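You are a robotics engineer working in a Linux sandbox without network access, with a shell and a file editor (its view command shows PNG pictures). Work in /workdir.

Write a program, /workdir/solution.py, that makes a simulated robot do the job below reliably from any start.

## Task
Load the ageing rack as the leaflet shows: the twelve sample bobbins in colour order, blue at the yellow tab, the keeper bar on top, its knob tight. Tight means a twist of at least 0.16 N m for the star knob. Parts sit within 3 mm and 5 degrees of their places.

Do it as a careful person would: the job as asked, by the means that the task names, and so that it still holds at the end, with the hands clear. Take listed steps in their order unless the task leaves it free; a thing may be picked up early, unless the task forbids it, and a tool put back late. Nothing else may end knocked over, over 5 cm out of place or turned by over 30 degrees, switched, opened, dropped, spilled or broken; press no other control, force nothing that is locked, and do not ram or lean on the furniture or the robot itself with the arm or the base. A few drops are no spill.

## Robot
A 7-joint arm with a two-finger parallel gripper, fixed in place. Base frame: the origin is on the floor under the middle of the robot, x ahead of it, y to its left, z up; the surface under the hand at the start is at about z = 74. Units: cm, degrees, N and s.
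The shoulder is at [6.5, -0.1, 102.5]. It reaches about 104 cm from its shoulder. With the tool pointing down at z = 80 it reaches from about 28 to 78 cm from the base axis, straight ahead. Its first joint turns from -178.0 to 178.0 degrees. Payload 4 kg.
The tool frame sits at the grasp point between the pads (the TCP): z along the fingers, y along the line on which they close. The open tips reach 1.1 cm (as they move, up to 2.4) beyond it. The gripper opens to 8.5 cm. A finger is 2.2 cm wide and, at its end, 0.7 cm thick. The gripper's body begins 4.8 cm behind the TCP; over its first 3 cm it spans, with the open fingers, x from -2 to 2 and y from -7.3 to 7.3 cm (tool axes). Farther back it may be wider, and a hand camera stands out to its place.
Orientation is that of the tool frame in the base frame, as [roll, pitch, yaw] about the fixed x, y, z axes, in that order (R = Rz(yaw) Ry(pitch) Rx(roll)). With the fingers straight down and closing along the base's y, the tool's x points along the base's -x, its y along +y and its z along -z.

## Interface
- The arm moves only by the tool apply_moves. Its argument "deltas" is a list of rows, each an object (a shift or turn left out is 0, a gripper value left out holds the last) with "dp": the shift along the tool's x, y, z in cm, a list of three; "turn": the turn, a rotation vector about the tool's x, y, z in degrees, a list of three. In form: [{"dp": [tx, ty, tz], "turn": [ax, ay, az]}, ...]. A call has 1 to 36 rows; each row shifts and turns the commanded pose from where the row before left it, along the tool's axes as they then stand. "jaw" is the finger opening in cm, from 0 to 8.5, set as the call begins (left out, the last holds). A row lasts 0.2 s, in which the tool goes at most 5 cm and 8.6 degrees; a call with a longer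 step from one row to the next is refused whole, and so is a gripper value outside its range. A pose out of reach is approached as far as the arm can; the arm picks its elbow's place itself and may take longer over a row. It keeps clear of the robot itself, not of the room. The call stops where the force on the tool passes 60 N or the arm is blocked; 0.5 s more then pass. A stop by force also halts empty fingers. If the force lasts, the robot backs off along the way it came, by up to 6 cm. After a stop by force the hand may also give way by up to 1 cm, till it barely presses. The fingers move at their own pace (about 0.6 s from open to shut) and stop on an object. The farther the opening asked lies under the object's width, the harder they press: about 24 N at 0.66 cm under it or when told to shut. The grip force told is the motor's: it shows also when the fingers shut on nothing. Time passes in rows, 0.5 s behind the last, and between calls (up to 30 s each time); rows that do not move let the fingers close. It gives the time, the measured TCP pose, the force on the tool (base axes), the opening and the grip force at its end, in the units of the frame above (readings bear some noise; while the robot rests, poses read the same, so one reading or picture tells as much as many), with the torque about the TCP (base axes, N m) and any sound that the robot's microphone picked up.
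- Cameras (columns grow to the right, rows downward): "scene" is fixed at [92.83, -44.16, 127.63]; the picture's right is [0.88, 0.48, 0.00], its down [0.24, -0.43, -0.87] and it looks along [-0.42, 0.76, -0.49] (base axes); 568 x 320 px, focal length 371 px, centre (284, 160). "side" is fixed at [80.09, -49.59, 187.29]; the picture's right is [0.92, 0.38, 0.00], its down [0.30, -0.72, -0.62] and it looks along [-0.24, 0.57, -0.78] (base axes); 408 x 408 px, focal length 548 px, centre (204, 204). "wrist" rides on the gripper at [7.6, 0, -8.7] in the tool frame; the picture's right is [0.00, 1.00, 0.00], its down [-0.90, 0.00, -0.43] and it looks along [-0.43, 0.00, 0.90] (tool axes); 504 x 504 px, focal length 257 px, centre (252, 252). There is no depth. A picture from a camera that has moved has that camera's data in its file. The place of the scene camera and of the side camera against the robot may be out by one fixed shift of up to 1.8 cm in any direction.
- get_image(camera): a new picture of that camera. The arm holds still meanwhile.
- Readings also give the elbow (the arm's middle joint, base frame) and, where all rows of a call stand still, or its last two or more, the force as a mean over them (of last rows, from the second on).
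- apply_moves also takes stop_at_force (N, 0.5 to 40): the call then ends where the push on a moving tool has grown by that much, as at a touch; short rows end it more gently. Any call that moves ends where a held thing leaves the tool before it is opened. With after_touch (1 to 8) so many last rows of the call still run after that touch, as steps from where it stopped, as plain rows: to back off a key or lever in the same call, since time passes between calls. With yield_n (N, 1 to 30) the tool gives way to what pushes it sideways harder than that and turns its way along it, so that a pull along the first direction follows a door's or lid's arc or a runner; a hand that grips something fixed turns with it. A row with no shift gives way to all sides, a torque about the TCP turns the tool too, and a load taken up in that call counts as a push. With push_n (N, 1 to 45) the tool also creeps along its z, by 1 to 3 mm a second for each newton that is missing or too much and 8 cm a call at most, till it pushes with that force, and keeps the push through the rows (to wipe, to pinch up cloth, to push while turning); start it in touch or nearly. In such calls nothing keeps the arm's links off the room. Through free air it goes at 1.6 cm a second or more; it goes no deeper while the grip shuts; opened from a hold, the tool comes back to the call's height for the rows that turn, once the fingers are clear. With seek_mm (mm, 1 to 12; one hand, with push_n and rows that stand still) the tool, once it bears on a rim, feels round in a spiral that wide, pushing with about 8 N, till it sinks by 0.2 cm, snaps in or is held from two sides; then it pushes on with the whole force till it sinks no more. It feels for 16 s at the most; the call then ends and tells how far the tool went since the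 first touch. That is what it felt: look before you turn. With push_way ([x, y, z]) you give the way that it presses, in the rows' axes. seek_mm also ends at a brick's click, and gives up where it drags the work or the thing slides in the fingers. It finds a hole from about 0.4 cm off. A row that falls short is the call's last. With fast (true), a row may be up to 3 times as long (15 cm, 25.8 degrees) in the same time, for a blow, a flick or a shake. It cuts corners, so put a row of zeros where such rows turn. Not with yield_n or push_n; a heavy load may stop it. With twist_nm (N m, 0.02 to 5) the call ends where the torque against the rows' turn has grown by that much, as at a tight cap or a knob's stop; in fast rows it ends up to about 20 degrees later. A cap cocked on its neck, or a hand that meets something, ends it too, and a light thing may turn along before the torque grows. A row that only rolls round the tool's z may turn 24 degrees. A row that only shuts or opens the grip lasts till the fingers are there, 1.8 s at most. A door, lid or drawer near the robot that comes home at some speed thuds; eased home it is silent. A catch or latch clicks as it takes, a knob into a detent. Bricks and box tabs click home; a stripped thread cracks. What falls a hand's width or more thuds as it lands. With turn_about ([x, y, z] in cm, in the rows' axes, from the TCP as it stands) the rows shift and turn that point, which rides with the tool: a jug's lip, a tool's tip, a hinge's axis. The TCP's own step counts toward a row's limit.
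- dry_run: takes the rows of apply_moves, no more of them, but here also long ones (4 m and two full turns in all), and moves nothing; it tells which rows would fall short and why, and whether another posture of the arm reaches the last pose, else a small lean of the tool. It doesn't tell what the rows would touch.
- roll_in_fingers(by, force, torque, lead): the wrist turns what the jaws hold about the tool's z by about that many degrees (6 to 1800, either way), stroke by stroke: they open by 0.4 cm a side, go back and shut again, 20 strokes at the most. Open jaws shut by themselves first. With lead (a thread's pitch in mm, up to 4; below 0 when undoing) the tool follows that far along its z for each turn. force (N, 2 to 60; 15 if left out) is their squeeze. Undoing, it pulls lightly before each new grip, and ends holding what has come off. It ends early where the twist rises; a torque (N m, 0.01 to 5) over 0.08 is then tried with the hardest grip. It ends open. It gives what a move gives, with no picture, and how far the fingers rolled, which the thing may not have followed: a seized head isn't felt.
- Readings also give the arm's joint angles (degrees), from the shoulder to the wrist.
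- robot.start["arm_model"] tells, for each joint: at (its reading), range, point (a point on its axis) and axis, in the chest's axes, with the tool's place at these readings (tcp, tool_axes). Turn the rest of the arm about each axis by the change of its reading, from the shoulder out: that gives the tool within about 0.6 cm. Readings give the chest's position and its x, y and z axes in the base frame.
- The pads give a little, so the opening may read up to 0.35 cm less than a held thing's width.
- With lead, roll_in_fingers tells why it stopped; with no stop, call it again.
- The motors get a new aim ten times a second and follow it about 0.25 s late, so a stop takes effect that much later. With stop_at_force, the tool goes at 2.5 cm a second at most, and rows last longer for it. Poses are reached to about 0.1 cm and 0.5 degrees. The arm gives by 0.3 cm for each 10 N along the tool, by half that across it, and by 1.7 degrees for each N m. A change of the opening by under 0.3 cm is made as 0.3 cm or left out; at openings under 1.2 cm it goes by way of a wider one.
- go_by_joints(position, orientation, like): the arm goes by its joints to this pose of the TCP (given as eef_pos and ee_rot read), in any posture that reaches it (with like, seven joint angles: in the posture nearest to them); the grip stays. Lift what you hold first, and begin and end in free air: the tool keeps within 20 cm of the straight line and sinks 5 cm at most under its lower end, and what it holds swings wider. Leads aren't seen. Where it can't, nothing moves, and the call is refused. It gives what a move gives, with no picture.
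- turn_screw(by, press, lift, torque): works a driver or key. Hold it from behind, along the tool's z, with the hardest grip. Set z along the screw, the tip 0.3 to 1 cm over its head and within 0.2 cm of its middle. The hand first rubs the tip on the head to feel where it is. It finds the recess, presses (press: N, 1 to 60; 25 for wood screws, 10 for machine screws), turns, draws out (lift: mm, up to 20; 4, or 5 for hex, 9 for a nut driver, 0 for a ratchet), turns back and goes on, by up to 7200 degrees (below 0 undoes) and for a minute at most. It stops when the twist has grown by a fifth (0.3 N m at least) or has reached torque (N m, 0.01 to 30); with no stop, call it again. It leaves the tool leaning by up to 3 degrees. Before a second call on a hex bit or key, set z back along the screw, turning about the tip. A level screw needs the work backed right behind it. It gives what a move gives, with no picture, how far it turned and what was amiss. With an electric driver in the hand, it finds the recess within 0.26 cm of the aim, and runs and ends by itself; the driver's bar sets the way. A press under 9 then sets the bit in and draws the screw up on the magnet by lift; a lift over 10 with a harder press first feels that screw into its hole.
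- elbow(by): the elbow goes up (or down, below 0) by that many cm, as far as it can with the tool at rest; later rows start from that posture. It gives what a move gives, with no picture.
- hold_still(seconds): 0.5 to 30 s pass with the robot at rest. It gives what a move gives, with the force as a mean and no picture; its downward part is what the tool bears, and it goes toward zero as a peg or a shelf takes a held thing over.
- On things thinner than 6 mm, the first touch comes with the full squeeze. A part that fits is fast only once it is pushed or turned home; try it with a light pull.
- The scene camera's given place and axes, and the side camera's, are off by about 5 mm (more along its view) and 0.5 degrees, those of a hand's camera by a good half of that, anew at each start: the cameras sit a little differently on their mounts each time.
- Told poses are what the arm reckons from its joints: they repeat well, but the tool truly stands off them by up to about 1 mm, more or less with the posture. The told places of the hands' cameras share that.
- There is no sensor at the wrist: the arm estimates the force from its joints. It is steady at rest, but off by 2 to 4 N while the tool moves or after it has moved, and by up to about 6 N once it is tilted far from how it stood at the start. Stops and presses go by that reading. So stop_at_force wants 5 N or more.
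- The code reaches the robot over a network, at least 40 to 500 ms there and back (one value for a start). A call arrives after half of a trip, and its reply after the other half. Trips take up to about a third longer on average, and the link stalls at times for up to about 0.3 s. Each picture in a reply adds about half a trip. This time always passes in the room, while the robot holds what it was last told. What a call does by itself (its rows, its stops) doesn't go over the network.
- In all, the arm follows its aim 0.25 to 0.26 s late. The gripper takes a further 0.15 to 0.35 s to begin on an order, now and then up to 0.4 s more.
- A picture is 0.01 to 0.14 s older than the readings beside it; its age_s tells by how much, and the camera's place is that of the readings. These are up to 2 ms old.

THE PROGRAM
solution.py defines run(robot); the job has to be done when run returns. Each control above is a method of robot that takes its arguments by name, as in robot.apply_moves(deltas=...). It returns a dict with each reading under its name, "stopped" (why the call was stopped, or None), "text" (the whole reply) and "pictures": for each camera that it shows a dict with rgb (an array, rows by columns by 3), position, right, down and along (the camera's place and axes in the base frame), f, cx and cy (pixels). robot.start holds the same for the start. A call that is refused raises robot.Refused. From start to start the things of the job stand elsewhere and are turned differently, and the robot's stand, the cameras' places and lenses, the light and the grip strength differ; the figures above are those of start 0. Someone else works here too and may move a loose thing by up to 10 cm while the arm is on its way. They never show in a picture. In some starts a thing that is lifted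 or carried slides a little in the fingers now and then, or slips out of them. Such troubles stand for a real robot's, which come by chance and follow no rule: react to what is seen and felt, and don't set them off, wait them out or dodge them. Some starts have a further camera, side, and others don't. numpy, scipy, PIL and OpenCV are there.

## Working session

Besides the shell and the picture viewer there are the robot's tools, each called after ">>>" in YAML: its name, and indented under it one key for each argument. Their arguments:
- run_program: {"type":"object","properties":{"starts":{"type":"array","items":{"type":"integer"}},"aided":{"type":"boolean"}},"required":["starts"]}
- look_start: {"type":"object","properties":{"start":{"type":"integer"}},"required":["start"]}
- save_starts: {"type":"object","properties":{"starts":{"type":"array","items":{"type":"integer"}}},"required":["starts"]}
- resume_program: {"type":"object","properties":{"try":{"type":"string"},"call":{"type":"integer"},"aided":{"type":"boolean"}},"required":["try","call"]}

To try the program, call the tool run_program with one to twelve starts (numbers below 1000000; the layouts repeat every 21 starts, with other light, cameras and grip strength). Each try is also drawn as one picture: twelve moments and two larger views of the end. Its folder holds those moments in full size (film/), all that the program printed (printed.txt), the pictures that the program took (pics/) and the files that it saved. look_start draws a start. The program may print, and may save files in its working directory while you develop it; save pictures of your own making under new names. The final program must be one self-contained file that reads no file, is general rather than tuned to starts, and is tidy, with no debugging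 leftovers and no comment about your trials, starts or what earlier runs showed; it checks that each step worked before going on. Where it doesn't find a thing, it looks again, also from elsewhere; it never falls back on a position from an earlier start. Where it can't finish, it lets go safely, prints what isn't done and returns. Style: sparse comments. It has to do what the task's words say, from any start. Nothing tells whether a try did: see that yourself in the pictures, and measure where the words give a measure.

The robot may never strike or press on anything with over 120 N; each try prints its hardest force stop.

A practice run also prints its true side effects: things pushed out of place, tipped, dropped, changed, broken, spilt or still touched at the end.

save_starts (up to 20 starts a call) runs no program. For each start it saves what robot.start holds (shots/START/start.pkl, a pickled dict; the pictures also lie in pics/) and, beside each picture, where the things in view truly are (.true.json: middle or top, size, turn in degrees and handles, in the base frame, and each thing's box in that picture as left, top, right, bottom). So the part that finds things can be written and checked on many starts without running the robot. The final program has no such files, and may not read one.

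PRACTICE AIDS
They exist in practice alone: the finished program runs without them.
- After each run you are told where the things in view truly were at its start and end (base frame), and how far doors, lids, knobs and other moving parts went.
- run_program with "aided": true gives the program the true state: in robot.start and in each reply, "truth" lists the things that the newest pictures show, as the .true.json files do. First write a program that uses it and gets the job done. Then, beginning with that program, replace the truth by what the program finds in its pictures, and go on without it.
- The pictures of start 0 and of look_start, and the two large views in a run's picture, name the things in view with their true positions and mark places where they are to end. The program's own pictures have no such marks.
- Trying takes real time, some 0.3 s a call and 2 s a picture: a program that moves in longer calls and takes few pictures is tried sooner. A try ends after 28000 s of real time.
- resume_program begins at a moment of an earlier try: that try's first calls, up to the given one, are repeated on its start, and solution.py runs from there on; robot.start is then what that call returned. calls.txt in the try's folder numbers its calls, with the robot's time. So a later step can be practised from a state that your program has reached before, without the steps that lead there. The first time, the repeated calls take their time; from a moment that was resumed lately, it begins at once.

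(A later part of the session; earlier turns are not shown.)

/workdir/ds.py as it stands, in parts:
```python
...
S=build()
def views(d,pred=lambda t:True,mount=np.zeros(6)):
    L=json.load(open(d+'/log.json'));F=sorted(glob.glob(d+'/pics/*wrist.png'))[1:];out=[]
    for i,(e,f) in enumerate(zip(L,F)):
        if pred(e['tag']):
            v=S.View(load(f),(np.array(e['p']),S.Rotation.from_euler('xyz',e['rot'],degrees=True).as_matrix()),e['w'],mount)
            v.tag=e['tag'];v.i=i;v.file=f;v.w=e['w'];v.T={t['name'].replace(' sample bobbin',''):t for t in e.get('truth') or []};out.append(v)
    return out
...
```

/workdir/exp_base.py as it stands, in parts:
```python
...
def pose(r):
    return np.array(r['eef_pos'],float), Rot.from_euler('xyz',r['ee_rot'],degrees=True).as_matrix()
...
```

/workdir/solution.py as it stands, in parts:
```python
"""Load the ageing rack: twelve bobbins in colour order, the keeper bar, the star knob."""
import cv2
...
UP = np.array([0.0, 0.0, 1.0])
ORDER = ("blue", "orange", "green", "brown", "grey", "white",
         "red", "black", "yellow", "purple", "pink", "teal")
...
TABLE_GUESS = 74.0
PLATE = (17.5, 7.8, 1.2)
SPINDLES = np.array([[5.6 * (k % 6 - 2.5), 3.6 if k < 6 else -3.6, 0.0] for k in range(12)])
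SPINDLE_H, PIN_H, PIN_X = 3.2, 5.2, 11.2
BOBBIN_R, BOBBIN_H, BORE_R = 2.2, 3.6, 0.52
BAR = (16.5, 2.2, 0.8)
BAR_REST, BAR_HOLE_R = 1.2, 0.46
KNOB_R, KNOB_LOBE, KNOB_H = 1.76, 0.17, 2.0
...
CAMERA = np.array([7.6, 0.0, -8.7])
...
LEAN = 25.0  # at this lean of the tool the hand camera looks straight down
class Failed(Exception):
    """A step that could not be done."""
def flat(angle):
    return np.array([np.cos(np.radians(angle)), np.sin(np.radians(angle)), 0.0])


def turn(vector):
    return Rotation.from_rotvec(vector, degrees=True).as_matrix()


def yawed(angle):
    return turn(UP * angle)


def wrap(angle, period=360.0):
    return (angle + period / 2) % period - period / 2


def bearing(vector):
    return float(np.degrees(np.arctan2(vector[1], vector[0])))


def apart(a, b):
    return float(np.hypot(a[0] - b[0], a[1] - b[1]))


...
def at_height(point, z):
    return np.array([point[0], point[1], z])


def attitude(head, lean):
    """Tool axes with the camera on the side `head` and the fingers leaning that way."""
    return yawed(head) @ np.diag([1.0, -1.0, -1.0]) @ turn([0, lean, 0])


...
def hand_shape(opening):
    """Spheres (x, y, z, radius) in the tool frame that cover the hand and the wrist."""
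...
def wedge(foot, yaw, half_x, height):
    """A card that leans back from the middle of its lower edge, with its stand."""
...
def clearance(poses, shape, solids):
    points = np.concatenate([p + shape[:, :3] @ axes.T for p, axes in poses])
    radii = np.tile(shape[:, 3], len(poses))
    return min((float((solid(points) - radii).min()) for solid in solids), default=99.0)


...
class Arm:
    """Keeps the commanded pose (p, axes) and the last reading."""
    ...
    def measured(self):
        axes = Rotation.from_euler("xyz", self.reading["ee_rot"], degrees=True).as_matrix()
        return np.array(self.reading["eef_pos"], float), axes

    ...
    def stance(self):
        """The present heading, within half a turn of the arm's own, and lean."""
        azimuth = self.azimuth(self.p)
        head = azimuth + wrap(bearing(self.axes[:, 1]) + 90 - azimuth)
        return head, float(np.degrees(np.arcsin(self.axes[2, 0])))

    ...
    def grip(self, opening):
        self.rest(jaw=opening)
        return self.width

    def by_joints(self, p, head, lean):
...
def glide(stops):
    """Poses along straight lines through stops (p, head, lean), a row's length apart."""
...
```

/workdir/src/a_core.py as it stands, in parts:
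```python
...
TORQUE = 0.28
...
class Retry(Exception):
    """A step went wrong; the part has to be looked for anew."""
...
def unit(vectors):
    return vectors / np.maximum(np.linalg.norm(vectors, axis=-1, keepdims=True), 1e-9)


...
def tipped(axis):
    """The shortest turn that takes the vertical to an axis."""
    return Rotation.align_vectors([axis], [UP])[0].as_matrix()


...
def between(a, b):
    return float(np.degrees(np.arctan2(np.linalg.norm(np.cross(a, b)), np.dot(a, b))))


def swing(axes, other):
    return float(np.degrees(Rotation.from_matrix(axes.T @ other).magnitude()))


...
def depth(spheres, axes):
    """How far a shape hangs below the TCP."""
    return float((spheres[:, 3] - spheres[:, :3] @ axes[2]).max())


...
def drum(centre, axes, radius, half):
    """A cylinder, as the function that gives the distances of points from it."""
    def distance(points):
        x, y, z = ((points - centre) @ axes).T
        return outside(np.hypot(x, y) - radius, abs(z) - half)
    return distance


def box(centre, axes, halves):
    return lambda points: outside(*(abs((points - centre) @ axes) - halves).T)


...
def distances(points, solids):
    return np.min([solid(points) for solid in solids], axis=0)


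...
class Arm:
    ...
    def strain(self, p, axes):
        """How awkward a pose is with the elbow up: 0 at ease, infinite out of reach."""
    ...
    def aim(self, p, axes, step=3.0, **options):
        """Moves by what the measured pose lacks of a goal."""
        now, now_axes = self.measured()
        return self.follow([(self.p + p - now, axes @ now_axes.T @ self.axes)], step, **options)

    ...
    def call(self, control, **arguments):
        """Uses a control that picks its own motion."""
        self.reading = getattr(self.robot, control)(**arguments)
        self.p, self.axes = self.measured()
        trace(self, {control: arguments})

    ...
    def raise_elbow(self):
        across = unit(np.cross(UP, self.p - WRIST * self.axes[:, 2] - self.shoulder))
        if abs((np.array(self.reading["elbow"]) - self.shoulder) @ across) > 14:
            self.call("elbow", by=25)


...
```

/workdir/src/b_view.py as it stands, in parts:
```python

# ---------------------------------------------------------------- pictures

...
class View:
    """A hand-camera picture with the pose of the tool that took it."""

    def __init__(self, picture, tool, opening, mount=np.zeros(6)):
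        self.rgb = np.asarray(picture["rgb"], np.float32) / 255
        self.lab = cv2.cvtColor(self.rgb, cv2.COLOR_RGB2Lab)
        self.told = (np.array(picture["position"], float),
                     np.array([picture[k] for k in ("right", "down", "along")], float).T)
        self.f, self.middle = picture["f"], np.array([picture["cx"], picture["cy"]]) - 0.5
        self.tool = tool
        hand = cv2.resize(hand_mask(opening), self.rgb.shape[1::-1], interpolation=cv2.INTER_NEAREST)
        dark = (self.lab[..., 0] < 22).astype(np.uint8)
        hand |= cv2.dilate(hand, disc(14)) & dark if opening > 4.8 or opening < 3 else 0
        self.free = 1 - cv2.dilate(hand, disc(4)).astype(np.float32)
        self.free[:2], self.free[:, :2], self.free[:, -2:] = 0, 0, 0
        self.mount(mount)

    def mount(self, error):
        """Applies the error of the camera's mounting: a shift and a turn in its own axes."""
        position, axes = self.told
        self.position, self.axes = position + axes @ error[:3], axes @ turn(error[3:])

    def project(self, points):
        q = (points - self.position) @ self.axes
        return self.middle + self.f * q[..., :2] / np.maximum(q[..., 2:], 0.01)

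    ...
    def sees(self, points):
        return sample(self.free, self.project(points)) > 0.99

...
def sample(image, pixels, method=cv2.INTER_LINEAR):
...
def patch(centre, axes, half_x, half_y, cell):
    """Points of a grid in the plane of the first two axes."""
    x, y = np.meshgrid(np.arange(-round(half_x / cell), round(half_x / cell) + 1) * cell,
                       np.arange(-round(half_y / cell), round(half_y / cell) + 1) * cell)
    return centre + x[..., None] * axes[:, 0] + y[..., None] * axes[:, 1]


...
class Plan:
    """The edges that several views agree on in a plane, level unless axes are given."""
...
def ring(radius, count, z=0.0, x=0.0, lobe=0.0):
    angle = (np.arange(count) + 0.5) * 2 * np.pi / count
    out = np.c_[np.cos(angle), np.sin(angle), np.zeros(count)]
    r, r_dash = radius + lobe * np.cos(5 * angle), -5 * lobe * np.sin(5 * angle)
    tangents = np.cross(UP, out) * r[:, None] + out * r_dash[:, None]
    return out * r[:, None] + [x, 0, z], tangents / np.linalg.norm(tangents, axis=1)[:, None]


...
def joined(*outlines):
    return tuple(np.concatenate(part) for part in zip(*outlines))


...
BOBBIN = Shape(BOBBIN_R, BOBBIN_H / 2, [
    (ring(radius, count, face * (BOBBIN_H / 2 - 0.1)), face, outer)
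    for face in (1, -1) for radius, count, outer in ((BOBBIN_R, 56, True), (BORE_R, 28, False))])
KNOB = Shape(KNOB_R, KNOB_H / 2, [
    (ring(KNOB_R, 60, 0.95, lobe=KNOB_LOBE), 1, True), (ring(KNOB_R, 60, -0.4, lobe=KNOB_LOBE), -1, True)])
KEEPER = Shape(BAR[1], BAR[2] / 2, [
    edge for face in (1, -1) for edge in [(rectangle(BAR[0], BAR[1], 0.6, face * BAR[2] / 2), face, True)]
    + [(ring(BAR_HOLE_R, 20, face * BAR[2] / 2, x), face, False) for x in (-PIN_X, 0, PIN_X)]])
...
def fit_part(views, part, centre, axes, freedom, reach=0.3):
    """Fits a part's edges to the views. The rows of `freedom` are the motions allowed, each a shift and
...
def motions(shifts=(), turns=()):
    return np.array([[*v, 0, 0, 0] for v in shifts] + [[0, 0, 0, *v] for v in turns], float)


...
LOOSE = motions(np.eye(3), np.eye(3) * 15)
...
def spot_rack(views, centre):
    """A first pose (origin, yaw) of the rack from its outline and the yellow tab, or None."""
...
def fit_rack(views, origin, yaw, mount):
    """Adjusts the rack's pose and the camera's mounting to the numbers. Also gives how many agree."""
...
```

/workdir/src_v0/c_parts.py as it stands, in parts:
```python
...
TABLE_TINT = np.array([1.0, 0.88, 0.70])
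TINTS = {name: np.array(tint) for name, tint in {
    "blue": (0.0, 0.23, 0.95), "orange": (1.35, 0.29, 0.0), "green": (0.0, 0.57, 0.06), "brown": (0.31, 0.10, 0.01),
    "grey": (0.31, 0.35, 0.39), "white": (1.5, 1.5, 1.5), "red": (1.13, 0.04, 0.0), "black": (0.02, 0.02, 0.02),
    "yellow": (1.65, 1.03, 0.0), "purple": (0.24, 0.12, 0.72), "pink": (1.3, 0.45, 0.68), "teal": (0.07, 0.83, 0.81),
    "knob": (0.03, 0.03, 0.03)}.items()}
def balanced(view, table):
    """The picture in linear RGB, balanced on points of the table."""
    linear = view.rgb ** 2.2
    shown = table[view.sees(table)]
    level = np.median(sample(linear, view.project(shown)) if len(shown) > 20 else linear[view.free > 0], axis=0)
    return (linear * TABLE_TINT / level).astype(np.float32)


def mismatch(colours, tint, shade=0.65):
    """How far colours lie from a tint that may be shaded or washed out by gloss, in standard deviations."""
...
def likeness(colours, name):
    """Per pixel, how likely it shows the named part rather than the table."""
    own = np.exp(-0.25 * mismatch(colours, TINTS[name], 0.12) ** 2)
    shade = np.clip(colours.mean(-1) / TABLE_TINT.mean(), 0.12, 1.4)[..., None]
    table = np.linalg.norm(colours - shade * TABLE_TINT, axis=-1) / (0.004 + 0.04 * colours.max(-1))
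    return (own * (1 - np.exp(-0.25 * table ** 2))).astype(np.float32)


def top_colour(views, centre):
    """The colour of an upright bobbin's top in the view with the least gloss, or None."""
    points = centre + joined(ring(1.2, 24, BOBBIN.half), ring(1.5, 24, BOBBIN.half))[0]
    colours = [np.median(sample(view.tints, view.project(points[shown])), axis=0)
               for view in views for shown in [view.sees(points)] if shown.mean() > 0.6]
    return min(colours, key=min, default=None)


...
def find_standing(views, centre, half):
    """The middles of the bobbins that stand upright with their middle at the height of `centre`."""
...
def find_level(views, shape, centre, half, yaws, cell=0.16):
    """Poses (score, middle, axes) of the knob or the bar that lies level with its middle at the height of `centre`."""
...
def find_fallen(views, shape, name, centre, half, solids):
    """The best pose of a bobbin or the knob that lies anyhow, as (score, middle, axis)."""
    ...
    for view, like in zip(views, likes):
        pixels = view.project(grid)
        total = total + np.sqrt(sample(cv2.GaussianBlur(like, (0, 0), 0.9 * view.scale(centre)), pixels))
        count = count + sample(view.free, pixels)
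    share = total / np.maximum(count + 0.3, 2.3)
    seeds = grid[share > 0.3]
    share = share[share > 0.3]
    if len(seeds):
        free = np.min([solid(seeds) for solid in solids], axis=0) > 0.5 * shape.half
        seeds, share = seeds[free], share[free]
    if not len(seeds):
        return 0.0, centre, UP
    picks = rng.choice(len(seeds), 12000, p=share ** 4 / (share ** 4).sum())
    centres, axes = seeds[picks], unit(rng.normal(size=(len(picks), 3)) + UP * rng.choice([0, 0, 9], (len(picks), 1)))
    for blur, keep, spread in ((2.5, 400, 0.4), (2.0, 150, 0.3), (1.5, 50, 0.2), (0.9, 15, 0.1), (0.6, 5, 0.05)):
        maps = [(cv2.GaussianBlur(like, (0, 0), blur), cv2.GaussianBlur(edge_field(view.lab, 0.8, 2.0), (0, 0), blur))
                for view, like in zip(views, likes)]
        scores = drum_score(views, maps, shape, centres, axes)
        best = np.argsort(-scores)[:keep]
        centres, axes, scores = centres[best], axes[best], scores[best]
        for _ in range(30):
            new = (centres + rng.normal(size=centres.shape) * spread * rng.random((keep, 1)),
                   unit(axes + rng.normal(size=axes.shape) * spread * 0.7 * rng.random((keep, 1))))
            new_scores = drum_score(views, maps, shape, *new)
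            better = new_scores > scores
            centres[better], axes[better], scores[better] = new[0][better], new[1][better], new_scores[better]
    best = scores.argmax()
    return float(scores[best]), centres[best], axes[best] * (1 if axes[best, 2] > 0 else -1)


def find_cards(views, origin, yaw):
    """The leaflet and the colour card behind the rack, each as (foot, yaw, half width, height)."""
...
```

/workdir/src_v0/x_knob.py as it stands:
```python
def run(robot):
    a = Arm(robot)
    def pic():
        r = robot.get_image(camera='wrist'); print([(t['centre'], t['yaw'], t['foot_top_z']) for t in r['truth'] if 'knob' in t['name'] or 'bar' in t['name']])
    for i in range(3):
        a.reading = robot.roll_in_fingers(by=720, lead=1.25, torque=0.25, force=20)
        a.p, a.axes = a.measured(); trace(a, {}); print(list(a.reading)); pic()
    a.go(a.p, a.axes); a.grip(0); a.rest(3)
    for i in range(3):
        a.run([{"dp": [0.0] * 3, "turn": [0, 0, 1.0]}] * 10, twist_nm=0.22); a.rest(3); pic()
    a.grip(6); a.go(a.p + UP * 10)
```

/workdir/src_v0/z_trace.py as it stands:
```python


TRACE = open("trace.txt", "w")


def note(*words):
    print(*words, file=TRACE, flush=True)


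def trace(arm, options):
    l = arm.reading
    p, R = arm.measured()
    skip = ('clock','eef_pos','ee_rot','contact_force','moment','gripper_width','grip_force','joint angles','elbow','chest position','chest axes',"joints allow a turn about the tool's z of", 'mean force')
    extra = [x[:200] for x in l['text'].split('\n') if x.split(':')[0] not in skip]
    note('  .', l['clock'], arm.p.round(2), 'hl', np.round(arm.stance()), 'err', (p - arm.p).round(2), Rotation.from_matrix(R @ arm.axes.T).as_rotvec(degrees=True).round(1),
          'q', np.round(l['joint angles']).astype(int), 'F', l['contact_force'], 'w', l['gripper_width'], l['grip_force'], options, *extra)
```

```bash
cd /workdir && python - <<'E'
s=open('src/c_parts.py').read()
s=s.replace('''def top_colour(views, centre):
    """The colour of an upright bobbin's top in the view with the least gloss, or None."""
    points = centre + joined(ring(1.2, 24, BOBBIN.half), ring(1.5, 24, BOBBIN.half))[0]
    colours = [np.median(sample(view.tints, view.project(points[shown])), axis=0)
               for view in views for shown in [view.sees(points)] if shown.mean() > 0.6]
    return min(colours, key=min, default=None)
''','''def top_colour(views, top, radii=(1.2, 1.5)):
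    """The colour round a point on a level face, in the view with the least gloss."""
    points = top + joined(*[ring(radius, 24) for radius in radii])[0]
    colours = [np.median(sample(view.tints, view.project(points[shown])), axis=0)
               for view in views for shown in [view.sees(points)] if shown.mean() > 0.6]
    return min(colours, key=min, default=TABLE_TINT)


def has_hole(views, top):
    """Whether a level face has a dark hole at a point."""
    ratios = [top_colour([view], top, (0.05, 0.15)).sum() / top_colour([view], top, (0.7, 0.9)).sum()
              for view in views if view.sees(top[None])[0]]
    return bool(ratios) and np.median(ratios) < 0.5
''')
s=s.replace("free = np.min([solid(seeds) for solid in solids], axis=0) > 0.5 * shape.half","free = distances(seeds, solids) > 0.5 * shape.half")
s=s.replace("""        best = np.argsort(-scores)[:keep]
""","""        best = np.argsort(np.where(distances(centres, solids) > 0.4 * shape.half, -scores, 9))[:keep]
""")
s=s.replace("""    best = scores.argmax()
    return float(scores[best]), centres[best], axes[best] * (1 if axes[best, 2] > 0 else -1)
""","""    scores[distances(centres, solids) < 0.4 * shape.half] = 0
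    return float(scores.max()), centres[scores.argmax()], axes[scores.argmax()]


def find_fallen_bar(views, centre, half):
    \"\"\"The best pose of the bar at any height, level or not, as (score, middle, axes).\"\"\"
    best = (0.0, centre, np.eye(3))
    for height in np.arange(0.8, 8.1, 0.9):
        plan = Plan(views, centre + UP * height, half, 0.25)
        for _, top, yaw in plan.search(KEEPER.top, np.arange(0, 180, 2), 0.15, 2)[:3]:
            for tilt in ((0, 0, 0), (30, 0, 0), (-30, 0, 0), (0, 7, 0), (0, -7, 0)):
                middle, axes = top - UP * KEEPER.half, yawed(yaw) @ turn(tilt)
                for reach in (1.0, 0.4):
                    middle, axes, support = fit_part(views, KEEPER, middle, axes, LOOSE, reach)
                shown = max(view.sees(middle + KEEPER.points @ axes.T).mean() for view in views)
                best = max(best, (support * min(shown + 0.2, 1), middle, axes), key=lambda item: item[0])
    return best
""")
open('src/c_parts.py','w').write(s)
E
cat > src/d_job.py <<'E'


# ---------------------------------------------------------------- the job

class Part:
    """A part, where it was last seen and where it has to sit."""

    def __init__(self, name, shape, seat):
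        self.name, self.shape, self.seat = name, shape, seat
        self.centre, self.axes = seat, np.eye(3)
        self.known = self.done = False
        self.tried = []

    def __str__(self):
        return self.name + " bobbin" if self.shape is BOBBIN else self.name

    def see(self, centre, axes=np.eye(3)):
        self.centre, self.axes, self.known = centre, axes, True

    def tilt(self, axis):
        angle = between(axis, UP)
        return angle if self.shape is KNOB else min(angle, 180 - angle)

    @property
    def level(self):
        return self.tilt(self.axes[:, 2]) < 7

    @property
    def seated(self):
        return self.level and apart(self.centre, self.seat) < 0.4 and abs(self.centre[2] - self.seat[2]) < 0.4

    def solid(self):
        if self.shape is KEEPER:
            return box(self.centre, self.axes, [BAR[0], BAR[1], BAR[2] / 2])
        return drum(self.centre, self.axes, self.shape.radius + (self.shape is KNOB) * KNOB_LOBE, self.shape.half)


class Hold:
    """A part's pose in the tool frame."""

    def __init__(self, part, p, axes, width):
        self.part, self.width = part, width
        self.update(p, axes)

    def update(self, p, axes):
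        self.centre, self.axes = (self.part.centre - p) @ axes, axes.T @ self.part.axes
        points = self.centre + self.part.shape.points[::3] @ self.axes.T
        self.spheres = np.vstack([hand_shape(self.width), np.c_[points, np.full(len(points), 0.1)]])

    def follow(self, p, axes):
        self.part.centre, self.part.axes = p + axes @ self.centre, axes @ self.axes


class Job:
    def __init__(self, robot):
        self.robot, self.arm = robot, Arm(robot)
        self.mount = np.zeros(6)
        self.origin, self.yaw = None, 0.0
        self.parts, self.cards, self.fixtures, self.homes = [], [], [], []
        self.hold = None

    # ------------------------------------------------------------ the room

    def at(self, x, y, z=0.0):
        return self.origin + yawed(self.yaw) @ [x, y, z]

    @property
    def table(self):
        return self.origin[2] - PLATE[2]

    def solids(self, but=None):
        return self.cards + self.fixtures + [part.solid() for part in self.parts if part.known and part is not but]

    def rack_solids(self, but=None):
        axes = yawed(self.yaw)
        return ([box(self.at(-1, 0, -PLATE[2]), axes, [PLATE[0] + 1, PLATE[1], PLATE[2]])]
                + [drum(self.at(x, y), axes, 0.4, SPINDLE_H) for x, y, _ in SPINDLES]
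                + [drum(self.at(x, 0), axes, 0.35, PIN_H) for x in (-PIN_X, 0, PIN_X)])

    def balance(self, view):
        local = patch(np.zeros(3), np.eye(3), 46, 13, 1.0).reshape(-1, 3)
        local = local[(abs(local[:, 0]) > PLATE[0] + 3) | (abs(abs(local[:, 1]) - PLATE[1] - 2.5) < 2)]
        view.tints = balanced(view, at_height(self.origin, self.table) + local @ yawed(self.yaw).T)

    def picture(self):
        view = View(self.robot.get_image(camera="wrist")["pictures"]["wrist"], self.arm.width, self.mount)
        if self.origin is not None:
            self.balance(view)
        return view

    # ------------------------------------------------------------ moving

    def choose(self, options, solids, lifts=(0, 1, 2, 3.5, 6, 9)):
        """The best of options (cost, p, axes, spheres, ...) to come down to from above, or None."""
        best, least = None, np.inf
        for option in sorted(options, key=lambda option: option[0]):
            cost, p, axes, spheres = option[:4]
            if cost >= least:
                break
            poses = [(p + UP * lift, axes) for lift in lifts]
            cost += max(self.arm.strain(*poses[0]), self.arm.strain(*poses[-1]))
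            if cost < least:
                gap = clearance(poses, spheres, solids)
                cost += 1.5 * max(1.0 - gap, 0) + 8 * max(0.2 - gap, 0)
                if cost < least:
                    best, least, chosen = option, cost, (round(cost, 2), round(gap, 2))
        note("choose", best and (chosen, self.arm.stance(*best[1:3]).round()))
        return best

    def travel(self, goal, axes, opening=None):
        """Goes up, across at the lowest height that is clear, and down to a pose."""
        arm, part = self.arm, self.hold and self.hold.part
        spheres = self.hold.spheres if part else hand_shape(max(arm.width, opening or 0))
        margin = 2.2 if part and part.shape is KEEPER else 1.3
        first, last, solids = arm.stance(arm.p, arm.axes), arm.stance(goal, axes), self.solids(but=part)
        hang = max(depth(spheres, arm.axes), depth(spheres, axes))
        reach = (apart(arm.p, arm.shoulder) + apart(goal, arm.shoulder)) / 2
        best, least = None, np.inf
        for height in (5.0, 6.3, 7.9, 9.0, 11.0, 14.0, 19.0, 27.0, 34.0):
            z = max(self.table + height + hang, min(arm.p[2], goal[2]))
            start, end = at_height(arm.p, max(z, arm.p[2])), at_height(goal, max(z, goal[2]))
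            middle = (start + end) / 2
            for detour in (None, 0, -8, 8, -16):
                cost = 0.05 * (z - self.table - hang) + (0 if detour is None else 0.2 + 0.01 * abs(detour))
                if cost >= least:
                    continue
                stops = [(start, first), (end, last)]
                if detour is not None:
                    place = at_height(arm.shoulder + flat(arm.azimuth(middle)) * (reach + detour), middle[2])
                    stops.insert(1, (place, (first + last) / 2))
                poses = glide(stops, 1.5)
                cost += np.mean([min(arm.strain(*pose), 30) for pose in poses[::2]])
                if cost < least:
                    gap = clearance(poses, spheres, solids)
                    cost += 4 * max(margin - gap, 0)
                    if cost < least:
                        best, least, chosen = stops, cost, (round(cost, 2), round(gap, 2), height, detour)
        note("travel", chosen)
        poses = [(best[0][0], arm.axes)] * 2 + glide(best, 3.0 if part else 3.9) + [(best[-1][0], axes), (goal, axes)]
        if best[0][0][2] > arm.p[2] + 0.1:
            self.moved(arm.shift(best[0][0] - arm.p, step=2.0))
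        self.moved(arm.follow(poses[2:], **({} if opening is None else {"jaw": float(opening)})))

    def moved(self, completed=True):
        """Checks the move just made, and that what was held still is."""
        if self.hold:
            self.hold.follow(*self.arm.measured())
            if self.arm.width < self.hold.width - 0.7:
                self.hold = None
                raise Retry("it slipped out of the fingers")
        if not completed:
            raise Retry("the arm was held up")

    def view_from(self, eye, head, lean):
        """A picture with the camera at or near a point."""
        outward, spheres = flat(self.arm.azimuth(eye)), hand_shape(8.5)
        options = []
        for shift in (0, 3, -4, 6, -8, -13, -19):
            for more_head in (0, -30, 30, -60, 60):
                for more_lean in (0, -8, 10, -16, 20):
                    axes = attitude(head + more_head, lean + more_lean)
                    cost = 0.07 * abs(shift) + 0.012 * abs(more_head) + 0.02 * abs(more_lean)
                    options.append((cost, eye + outward * shift - axes @ CAMERA, axes, spheres + [0, 0, 0, 1.5]))
        best = self.choose(options, self.solids(), (0,))
        if best is None:
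            return []
        self.travel(best[1], best[2], 8.5)
        self.arm.raise_elbow()
        return [self.picture()]

    def views_round(self, point):
        x, y, _ = (point - self.origin) @ yawed(self.yaw)
        return [view for dx, dy in ((-8, -10), (8, -10), (7, 2), (-7, 2))
                for view in self.view_from(self.at(x + dx, min(y + dy, 12), 27), self.yaw + 90, LEAN)]

    # ------------------------------------------------------------ finding

    def find_rack(self):
        arm = self.arm
        arm.follow([(at_height(arm.p, max(arm.p[2], TABLE_GUESS + 36)), arm.axes)], jaw=8.5)
        for radius, azimuth in ((42, 35), (44, 10), (44, 60), (50, 35), (44, -20), (44, 90)):
            arm.by_joints(at_height(arm.shoulder + flat(azimuth) * radius, TABLE_GUESS + 38), azimuth, 30)
            views = [self.picture()]
            found = spot_rack(views, arm.shoulder + flat(azimuth) * (radius + 7))
            if found is None:
                continue
            self.origin, self.yaw = found
            for x in np.arange(-42, 43, 14):
                views += self.view_from(self.at(x, -8, 39), self.yaw + 90, 30)
            if self.measure_rack(views) >= 8:
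                return views
        raise Failed("the rack was not found")

    def measure_rack(self, views):
        self.origin, self.yaw, self.mount, count = fit_rack(views, self.origin, self.yaw, self.mount)
        for view in views:
            view.mount(self.mount)
            self.balance(view)
        note("rack", self.origin.round(2), round(self.yaw, 2), self.mount.round(2), count)
        return count

    def survey(self):
        wide = self.find_rack()
        self.cards = [wedge(*card) for card in find_cards(wide, self.origin, self.yaw)]
        self.fixtures = self.rack_solids()
        close = []
        for x, y, z, head, lean in ((9, 0, 23, 160, LEAN), (0, 5, 24, 90, 0), (2, -1, 30, 0, LEAN),
                                    (-12, -1, 20, 0, LEAN), (-2, -1, 20, 0, LEAN), (8, -1, 20, 0, LEAN)):
            close += self.view_from(self.at(x, y, z), self.yaw + head, lean)
        if self.measure_rack(wide + close) < 20:
            raise Failed("the rack could not be measured")
        self.fixtures = self.rack_solids()
        self.parts = [Part(name, BOBBIN, self.at(x, y, BOBBIN_H / 2)) for name, (x, y, _) in zip(ORDER, SPINDLES)]
        self.parts += [Part("keeper bar", KEEPER, self.at(0, 0, BOBBIN_H + BAR[2] / 2)),
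                       Part("knob", KNOB, self.at(0, 0, BOBBIN_H + BAR[2] + KNOB_H / 2))]
        bar, knob = self.parts[-2:]
        self.note_bobbins(wide, self.origin, 54)
        self.homes = [part.centre for part in self.parts if part.known]
        rest = at_height(self.origin, self.table + BAR_REST + KEEPER.half)
        for score, centre, axes in find_level(wide, KEEPER, rest, 40, np.arange(0, 180, 1.5), 0.25)[:1]:
            if score > 0.55:
                bar.see(centre, axes)
                self.fixtures += [box(centre + axes @ [x, 0, -1.6], axes, halves) for x, halves in
                                  ((-7.5, [0.9, 3.3, 2.0]), (0, [7.5, 0.9, BAR_REST]), (7.5, [0.9, 3.3, 2.0]))]
        self.note_knob(wide, self.origin, 50)
        note("found", [(p.name, p.known and ((p.centre - self.origin) @ yawed(self.yaw)).round(1).tolist()) for p in self.parts])

    def note_bobbins(self, views, centre, half):
        """Takes in the loose bobbins that stand on the table in the views; gives those seen."""
        loose = [part for part in self.parts if part.shape is BOBBIN and not part.done]
        others = self.cards + self.fixtures + [part.solid() for part in self.parts if part.known and part not in loose]
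        found = [middle for middle in find_standing(views, at_height(centre, self.table + BOBBIN.half), half)
                 if distances(middle[None], others)[0] > 1.0]
        if not found or not loose:
            return []
        costs = np.array([[min(mismatch(top_colour(views, middle + UP * BOBBIN.half), TINTS[part.name]), 8)
                           for part in loose] for middle in found])
        gaps = np.array([[apart(middle, part.centre) if part.known else np.nan for part in loose] for middle in found])
        costs += np.where(gaps < 1.0, -6, 0) + np.where(gaps > 14, 6, 0)
        seen = []
        for i, k in zip(*linear_sum_assignment(costs)):
            note("  bobbin", loose[k].name, round(costs[i, k], 1), round(gaps[i, k], 2))
            if costs[i, k] < 4.5:
                loose[k].see(found[i])
                seen.append(loose[k])
        return seen

    def note_knob(self, views, centre, half):
        knob = self.parts[-1]
        others = self.solids(but=knob)
        for score, middle, axes in find_level(views, KNOB, at_height(centre, self.table + KNOB.half), half,
                                              np.arange(0, 72, 9)):
            top = middle + UP * KNOB.half
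            note("  knob", round(score, 2), middle.round(1), top_colour(views, top, (0.7, 1.2)).round(2))
            if (score > 0.4 and distances(middle[None], others)[0] > 1.0 and not has_hole(views, top)
                    and mismatch(top_colour(views, top, (0.7, 1.2)), TINTS["knob"]) < 4):
                knob.see(middle, axes)
                return True
        return False

    def search(self, part):
        """Looks for a part that may lie anyhow: where it was last, then all over the table."""
        part.known = False
        self.arm.rest(8)
        for place in [part.centre] + [self.at(x, y) for x, y in ((0, 0), (-28, -4), (28, -4), (-36, 14), (36, 14),
                                                                (0, 14), (-52, -4))]:
            for _ in range(3):
                views = self.views_round(place)
                if len(views) < 2:
                    break
                self.note_bobbins(views, place, 26)
                if not part.known:
                    self.find_in(views, part, at_height(place, self.table))
                if not part.known or apart(part.centre, place) < 9:
                    break
                place, part.known = part.centre, False
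            if part.known:
                return
        raise Failed(f"the {part} was not found")

    def find_in(self, views, part, place):
        floor = box(place - UP * 5, np.eye(3), [999, 999, 5])
        if part.shape is KEEPER:
            score, centre, axes = find_fallen_bar(views, place, 24)
            note("search", part.name, round(score, 2), centre.round(1), axes.round(2).tolist())
            if score > 0.6:
                part.see(centre, axes)
            return
        others = [solid for solid in self.solids(but=part) if solid not in self.fixtures[1:16]] + [floor]
        score, centre, axis = find_fallen(views, part.shape, part.name, place, 25, others)
        note("search", part.name, round(score, 2), centre.round(1), axis.round(2))
        if score < 0.9:
            return
        if abs(axis[2]) > 0.5:
            axis = axis * np.sign(axis[2])
        elif axis @ part.axes[:, 2] < 0:
            axis = -axis
        axes = tipped(axis)
        if axis[2] > np.cos(np.radians(20)):
            fits = [fit_part(views, part.shape, centre, axes @ yawed(yaw), LOOSE)
                    for yaw in ((0, 24, 48) if part.shape is KNOB else (0,))]
            centre, axes, _ = max(fits, key=lambda fit: fit[2])
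        if part.shape is KNOB and axis[2] > 0.5 and has_hole(views, centre + axes[:, 2] * KNOB.half):
            axes = axes @ turn([180, 0, 0])
        part.see(centre, axes)
        if part.level and part.tilt(axes[:, 2]) < 4:
            part.axes = yawed(bearing(axes[:, 0]))
        note("  ->", part.centre.round(2), round(part.tilt(part.axes[:, 2]), 1))

    def confirm(self, part, view):
        """Checks in a view that a part is where it was, or close by on the table."""
        before = part.centre
        on_table = part.level and abs(before[2] - self.table - part.shape.half) < 0.4
        if on_table and part.shape is BOBBIN:
            found = part in self.note_bobbins([view], before, 15)
        elif on_table and part.shape is KNOB:
            found = self.note_knob([view], before, 14)
        elif part.shape is KEEPER:
            centre, axes, support = fit_part([view], KEEPER, before, part.axes, motions(np.eye(3)[:2], [UP * 2]), 0.5)
            found = support > 0.6
            if found:
                part.see(centre, axes)
        else:
            core = view.project(before + ring(1.0, 20)[0])
            found = sample(likeness(view.tints, part.name), core).mean() > 0.25
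        if not found:
            raise Retry("it is no longer there")
        return apart(part.centre, before) < 0.5

    # ------------------------------------------------------------ taking and leaving

    def righting(self, part, axis):
        """The lean at which a part with this axis in the tool frame is set down best, and its tilt then."""
        leans = np.arange(-30, 60.1, 2.5)
        up = np.c_[np.sin(np.radians(leans)), np.zeros(len(leans)), -np.cos(np.radians(leans))]
        cos = up @ axis if part.shape is KNOB else abs(up @ axis)
        tilts = np.degrees(np.arccos(np.clip(cos, -1, 1)))
        best = (tilts + 0.01 * abs(leans - LEAN)).argmin()
        return leans[best], tilts[best]

    def grasps(self, part):
        """Ways to take a part, as (cost, p, axes, spheres, opening, fit to go straight to the rack)."""
        axis = part.axes[:, 2]
        if part.shape is KEEPER:
            frame = part.axes @ (np.eye(3) if axis[2] > 0 else turn([180, 0, 0]))
            for head in (0, 180):
                axes = frame @ attitude(head, LEAN)
                turned = abs(wrap(bearing(axes[:, 0]) - self.yaw))
                for along in (0, 1.5, -1.5, 3, -3, 5, -5):
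                    for opening in (6.6, 5.4):
                        p = part.centre + frame @ yawed(head) @ [along - 0.3, 0, 1.77]
                        yield 0.003 * turned + 0.25 * abs(along) + 0.3 * (opening < 6), p, axes, opening, True
            return
        closings = [(y, 2 * part.shape.radius) for y in ring(1, 36)[0] @ part.axes.T]
        if not part.level:
            closings += [(axis, 2 * part.shape.half), (-axis, 2 * part.shape.half)]
        for y, width in closings:
            if abs(y[2]) > 0.65:
                continue
            z = unit(y * y[2] - UP)
            for lean in (LEAN, 15, 35, 45, 0, -15, -30):
                axes = np.c_[np.cross(y, z), y, z] @ turn([0, lean, 0])
                azimuth = self.arm.azimuth(part.centre)
                cost = 0.002 * abs(wrap(bearing(axes[:, 0]) - azimuth + 30)) + 1.5 * y[2] ** 2
                best_lean, reach = (0, 1.7) if part.shape is KNOB else (LEAN, 1.1)
                direct = part.level and (lean == 0 if part.shape is KNOB else lean > 0)
                if part.level:
                    cost += 0.03 * abs(lean - best_lean) + 2 * (not direct)
                else:
                    tilt = self.righting(part, axis @ axes)[1]
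                    cost += 0.025 * tilt + 1.5 * (tilt > 27) + 5 * (tilt > 110) + 0.004 * abs(lean)
                for higher in (0, 0.5):
                    p = part.centre + (UP if part.level else -axes[:, 2]) * (reach + higher)
                    for extra in (2.2, 1.0):
                        yield cost + higher + 0.3 * (extra < 2), p, axes, width + extra, direct

    def plan_grasp(self, part):
        options, shapes, closed = [], {}, hand_shape(2 * part.shape.radius)
        for cost, p, axes, opening, direct in self.grasps(part):
            if opening not in shapes:
                shapes[opening] = np.vstack([hand_shape(opening), closed[closed[:, 2] > 0]])
            p = at_height(p, max(p[2], self.table + 0.12 + depth(shapes[opening], axes)))
            cost += 1.5 * sum(np.trace(axes.T @ tried) > 2.85 for tried in part.tried)
            options.append((cost, p, axes, shapes[opening], opening, direct))
        best = self.choose(options, self.solids(but=part))
        if best is None:
            raise Failed(f"the {part} is out of reach")
        return best[1], best[2], best[4], best[5]

    def pick(self, part):
        """Takes a part; tells whether it is held so that it can go straight to the rack."""
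        arm = self.arm
        for _ in range(5):
            p, axes, opening, direct = self.plan_grasp(part)
            offset = p - part.centre
            self.travel(p + UP * 8.5, axes, opening)
            arm.raise_elbow()
            if not self.confirm(part, self.picture()):
                continue
            self.moved(arm.aim(part.centre + offset + UP * 4, axes))
            if self.confirm(part, self.picture()):
                break
        else:
            raise Retry("it keeps moving")
        p = part.centre + offset
        arm.aim(p, axes, step=1.0, stop_at_force=8)
        if arm.measured()[0][2] > p[2] + 0.6:
            part.tried.append(axes)
            raise Retry("a finger met something")
        arm.grip(0)
        widths = (2 * part.shape.radius, 2 * part.shape.half) if not part.level else (2 * part.shape.radius,)
        if not any(-0.75 < arm.width - width < 0.35 for width in widths):
            part.tried.append(axes)
            arm.grip(opening)
            raise Retry("the fingers missed it")
        p, axes = arm.measured()
        part.centre = part.centre - axes[:, 1] * ((part.centre - p) @ axes[:, 1])
        self.hold = Hold(part, p, axes, arm.width)
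        return direct

    def release(self):
        part = self.hold.part
        self.moved()
        self.arm.grip(self.hold.width + 0.9)
        self.hold = None
        self.moved(self.arm.shift(UP * 8, step=2.0))
        return part

    def set_down(self):
        """Puts what is held on a free spot of the table, as nearly upright as the arm can turn it."""
        arm, hold = self.arm, self.hold
        part = hold.part
        lean, tilt = self.righting(part, hold.axes[:, 2])
        if 27 < tilt < 75:
            lean = min((-30, 0, 30, 60), key=lambda l: abs((attitude(0, l) @ hold.axes)[2, 2]))
        spheres = np.vstack([hold.spheres, hand_shape(hold.width + 0.9)])
        room = hold.centre + ring(5.0, 10)[0] @ attitude(0, lean)
        spheres = np.vstack([spheres, np.c_[room, np.full(len(room), 1.0)]])
        spots = self.homes + [(home + self.origin) / 2 + flat(bearing(home - self.origin)) * 11 for home in self.homes]
        options = []
        for spot in spots:
            edge = max(-12 - ((spot - self.origin) @ yawed(self.yaw))[1], 0)
            for head in arm.azimuth(spot) + np.arange(-90, 91, 15):
                axes = attitude(head, lean)
                p = at_height(spot - axes @ hold.centre, self.table + depth(spheres[:-10], axes))
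                cost = 0.02 * apart(spot, arm.p) + 0.2 * edge + 0.1 * max(apart(spot, arm.shoulder) - 64, 0)
                options.append((cost + 0.002 * swing(axes, arm.axes), p, axes, spheres))
        best = self.choose(options, self.solids(but=part))
        if best is None:
            raise Failed(f"there is no room to set the {part} down")
        self.travel(best[1] + UP * 5, best[2])
        arm.shift(-UP * 5.3, step=0.5, stop_at_force=7)
        self.release()
        part.tried = []

    def look_in_hand(self):
        """Measures how the held part sits in the fingers; tells whether that succeeded."""
        arm, hold = self.arm, self.hold
        part, view = hold.part, self.picture()
        self.moved()
        p, axes = arm.measured()
        across = axes[:, 1]
        along = np.cross(UP, across)
        shifts = [along * (0.15 if part.shape is KNOB else 0.5), across * 0.15, UP * 0.5]
        spins = [UP * 3] if part.shape is not BOBBIN else []
        starts = [(part.centre + along * a - UP * down, part.axes @ yawed(yaw))
                  for down in (0, 0.6, 1.2) for a in (0, -0.5, 0.5)
                  for yaw in ((0, 24, 48) if part.shape is KNOB else (0,))]
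        fits = [fit_part([view], part.shape, *start, motions(shifts, spins)) for start in starts]
        centre, posed, support = max(fits, key=lambda fit: fit[2] - 0.08 * np.linalg.norm(fit[0] - part.centre))
        fits = [fit_part([view], part.shape, centre, turn(across * pitch) @ posed, motions(shifts, spins + [across * 8]))
                for pitch in (0, -6, 6, -14, 14)]
        free = max(fits, key=lambda fit: fit[2] - 0.002 * swing(fit[1], posed))
        note("in hand", part.name, ((centre - part.centre) @ np.c_[along, across, UP]).round(2), round(support, 2),
             "free", ((free[0] - part.centre) @ np.c_[along, across, UP]).round(2), round(part.tilt(free[1][:, 2]), 1), round(free[2], 2))
        if part.shape is KEEPER or (free[2] > support + 0.1 and part.tilt(free[1][:, 2]) > 4):
            centre, posed, support = free
        if support < 0.5:
            return False
        part.see(centre, posed)
        hold.update(p, axes)
        return True

    # ------------------------------------------------------------ fitting

    def carry_to_rack(self, part, heads, height):
        """Brings the held part over its seat."""
        hold = self.hold
        lean = self.arm.stance(self.arm.p, self.arm.axes)[1]
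        spheres, options = hand_shape(hold.width + 0.9), []
        for cost, head in heads:
            axes = attitude(self.yaw + head, lean)
            options.append((cost, part.seat - axes @ hold.centre, axes, spheres))
        best = self.choose(options, self.solids(but=part), (0, 1.5, 3, 5))
        if best is None:
            raise Failed(f"the place of the {part} is out of reach")
        self.travel(best[1] + UP * height, best[2])

    def over_seat(self, part, height, nudge=np.zeros(3)):
        """Sets the held part upright right over its seat."""
        axes = self.arm.measured()[1]
        righted = tipped(part.axes[:, 2] * np.sign(part.axes[2, 2])).T
        if part.shape is KEEPER:
            righted = yawed(wrap(self.yaw - bearing((righted @ part.axes)[:, 0]), 180)) @ righted
        axes = righted @ axes
        self.moved(self.arm.aim(part.seat + nudge + UP * height - axes @ self.hold.centre, axes, step=1.0))

    def lower(self, part, to):
        """Lowers the held part till it bears; gives how far it then is above the height `to`."""
        self.arm.shift(UP * (to - 0.25 - part.centre[2]), step=0.4, stop_at_force=7)
        self.moved()
        return part.centre[2] - to

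    def slide_on(self, part, height):
        """Slides the held bobbin or bar down its spindle or pins; tells whether it went all the way."""
        for nudge in np.array([[0, 0, 0], [0, 0, 0], [0, -0.12, 0], [0.12, 0, 0], [0, 0.12, 0], [-0.12, 0, 0]]):
            for _ in range(3):
                if not self.look_in_hand() or part.tilt(part.axes[:, 2]) > 20:
                    return False
                askew = part.tilt(part.axes[:, 2]) > 1.5 or part.centre[2] < part.seat[2] + height - 0.5
                self.over_seat(part, height, yawed(self.yaw) @ nudge)
                if not askew or part.shape is BOBBIN:
                    break
            left = self.lower(part, part.seat[2])
            note("slide on", part.name, round(left, 2))
            if left < 0.5:
                return True
            self.moved(self.arm.shift(UP * (height - left), step=1.0))
        return False

    def check_seated(self, part):
        view = self.picture()
        axes = yawed(self.yaw) if part.shape is KEEPER else np.eye(3)
        centre, axes, support = fit_part([view], part.shape, part.seat, axes, motions(np.eye(3) * 0.5))
        part.see(centre, axes)
        note("seated?", part.name, (centre - part.seat).round(2), round(support, 2))
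        if support < 0.5 or not part.seated:
            raise Retry("it doesn't sit on its place")

    def load_bobbin(self, part):
        heads = [(0.003 * abs(head) + 0.5 * (abs(head) > 90), head) for head in (0, 10, -10, 20, -20, 30, 170, 180, 160)]
        self.carry_to_rack(part, heads, SPINDLE_H + 1.4)
        if not self.slide_on(part, SPINDLE_H + 0.7):
            raise Retry("it would not go on its spindle")
        self.release()
        self.check_seated(part)

    def load_bar(self, part):
        height = PIN_H - BOBBIN_H + 0.7
        self.carry_to_rack(part, [(0, 0), (1, 180)], height + 1.6)
        if not self.slide_on(part, height):
            raise Retry("it would not go on the pins")
        self.release()
        self.check_seated(part)

    def load_knob(self, part):
        arm = self.arm
        touch = self.origin[2] + PIN_H + KNOB.half
        height = touch - part.seat[2]
        self.carry_to_rack(part, [(0.003 * abs(head - 90), head) for head in range(30, 151, 15)], height + 1.5)
        if self.look_in_hand() and not part.level:
            raise Retry("it sits askew in the fingers")
        self.over_seat(part, height + 0.7)
        left = self.lower(part, touch - 0.6)
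        note("knob on stud", round(left, 2))
        arm.rest(3, push_n=6)
        self.moved()
        self.hold = None
        self.tighten(part)

    def tighten(self, part):
        arm, rolled, tight = self.arm, 0.0, False
        while not tight and rolled < 4000:
            arm.call("roll_in_fingers", by=720, lead=1.25, torque=TORQUE, force=20)
            turned = abs(arm.reading["fingers rolled"])
            tight = "twist" in (arm.reading["stopped"] or "") and turned < 30
            rolled += max(turned, 200)
        self.moved(arm.shift(UP * 8, step=2.0))
        views = self.views_round(part.seat)
        fits = [fit_part(views, KNOB, part.seat + UP * dz, yawed(yaw), LOOSE) for yaw in (0, 24, 48) for dz in (0, 0.8)]
        centre, axes, support = max(fits, key=lambda fit: fit[2])
        part.see(centre, axes)
        note("knob", rolled, tight, (centre - part.seat).round(2), round(support, 2), round(part.tilt(axes[:, 2]), 1))
        if not tight or support < 0.5 or not part.seated:
            raise Retry("it is not tight on the bar")

    def fit(self, part):
        load = {BOBBIN: self.load_bobbin, KEEPER: self.load_bar, KNOB: self.load_knob}[part.shape]
        for _ in range(12):
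            try:
                if self.hold:
                    self.set_down()
                    part.known = False
                if not part.known:
                    self.search(part)
                    if part.seated and part.shape is not KNOB:
                        break
                if self.pick(part):
                    load(part)
                    break
            except Retry as trouble:
                print(f"{part}: {trouble}; trying again")
                note("RETRY", part.name, trouble)
                part.known = False
        else:
            raise Failed(f"the {part} could not be fitted")
        part.done = True

    def withdraw(self):
        if self.hold:
            try:
                self.set_down()
            except (Failed, Retry):
                if self.hold:
                    self.arm.shift(UP * (self.table + 1 - self.arm.p[2]), step=1.0, stop_at_force=7)
                    self.arm.grip(self.hold.width + 0.9)
        if self.origin is not None:
            self.arm.shift(UP * max(self.table + 24 - self.arm.p[2], 0), step=2.0)

    def work(self):
        try:
            self.survey()
            for part in self.parts:
                self.fit(part)
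        except (Failed, Retry, self.robot.Refused) as trouble:
            left = [str(part) for part in self.parts if not part.done] or ["all parts"]
            print(f"Stopped: {trouble}. Not fitted: {', '.join(left)}.")
        else:
            print("The rack is loaded and its knob is tight.")
        self.withdraw()


def run(robot):
    Job(robot).work()
E
python - <<'E'
s=open('/workdir/src/b_view.py').read()
s=s.replace('''    """A hand-camera picture with the pose of the tool that took it."""

    def __init__(self, picture, tool, opening, mount=np.zeros(6)):''','''    """A picture of the hand camera."""

    def __init__(self, picture, opening, mount):''').replace("        self.tool = tool\n","")
open('/workdir/src/b_view.py','w').write(s)
s=open('/workdir/ds.py').read()
s=s.replace("v=S.View(load(f),(np.array(e['p']),S.Rotation.from_euler('xyz',e['rot'],degrees=True).as_matrix()),e['w'],mount)","v=S.View(load(f),e['w'],mount);v.tool=(np.array(e['p']),S.Rotation.from_euler('xyz',e['rot'],degrees=True).as_matrix())")
open('/workdir/ds.py','w').write(s)
s=open('/workdir/src/z_trace.py').read()
s=s.replace("np.round(arm.stance())","np.round(arm.stance(arm.p, arm.axes))")
open('/workdir/src/z_trace.py','w').write(s)
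E
cat > mk.sh <<'E'
cd /workdir; cat src/[a-d]_*.py src/z_trace.py "$@" > solution.py; python -c "import ast;ast.parse(open('solution.py').read())"; wc -l solution.py
E
sh mk.sh
```

```text
1406 solution.py
```

>>> run_program:
  starts: [1]

```text
start 1: the program ran to its end; ended at 574 s after 246 calls; force stops 0; side effects: none; picture: runs/010_start1/film.png
truly, at the start (base frame, cm): blue sample bobbin middle [70.7, 11.5, 75.8], turned -144.0 degrees; orange sample bobbin middle [38.8, 53.7, 75.8], turned 125.0 degrees; green sample bobbin middle [90.6, 9.4, 75.8], turned -115.0 degrees; brown sample bobbin middle [27.1, 61.4, 75.8], turned -168.0 degrees; grey sample bobbin middle [60.3, -1.4, 75.8], turned -88.0 degrees; white sample bobbin middle [23.5, 40.4, 75.8], turned -64.0 degrees; red sample bobbin middle [42.4, 70.0, 75.8], turned 124.0 degrees; black sample bobbin middle [74.6, 0.1, 75.8], turned 96.0 degrees; yellow sample bobbin middle [76.4, 23.6, 75.8], turned -120.0 degrees; purple sample bobbin middle [50.9, 48.9, 75.8], turned -147.0 degrees; pink sample bobbin middle [65.3, 6.0, 75.8], turned -8.0 degrees; teal sample bobbin middle [17.4, 51.5, 75.8], turned 56.0 degrees; keeper bar middle [38.7, 21.2, 75.6], turned -45.0 degrees; star knob middle [56.1, 7.6, 75.0], turned -151.0 degrees; ageing rack middle [51.6, 30.4, 77.2], turned -45.0 degrees; leaflet middle [66.1, 57.3, 87.3], turned -42.0 degrees
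truly, at the end (base frame, cm): blue sample bobbin middle [45.0, 42.2, 77.0], turned -115.0 degrees; orange sample bobbin middle [48.9, 38.2, 77.0], turned 64.0 degrees; green sample bobbin middle [52.9, 34.2, 77.0], turned -156.0 degrees; brown sample bobbin middle [56.8, 30.3, 77.0], turned 111.0 degrees; grey sample bobbin middle [60.8, 26.3, 77.0], turned -68.0 degrees; white sample bobbin middle [64.8, 22.4, 77.0], turned -114.0 degrees; red sample bobbin middle [39.9, 37.1, 77.0], turned 83.0 degrees; black sample bobbin middle [43.8, 33.1, 77.0], turned 87.0 degrees; yellow sample bobbin middle [47.8, 29.1, 77.0], turned -140.0 degrees; purple sample bobbin middle [51.8, 25.2, 77.0], turned 152.0 degrees; pink sample bobbin middle [55.7, 21.2, 77.0], turned 12.0 degrees; teal sample bobbin middle [59.7, 17.3, 77.0], turned -14.0 degrees; keeper bar middle [52.3, 29.7, 79.2], turned -45.0 degrees; star knob middle [52.3, 29.7, 80.6], turned -60.0 degrees; ageing rack middle [51.6, 30.4, 77.2], turned -45.0 degrees; leaflet middle [66.1, 57.3, 87.3], turned -42.0 degrees
The rack is loaded and its knob is tight.
```

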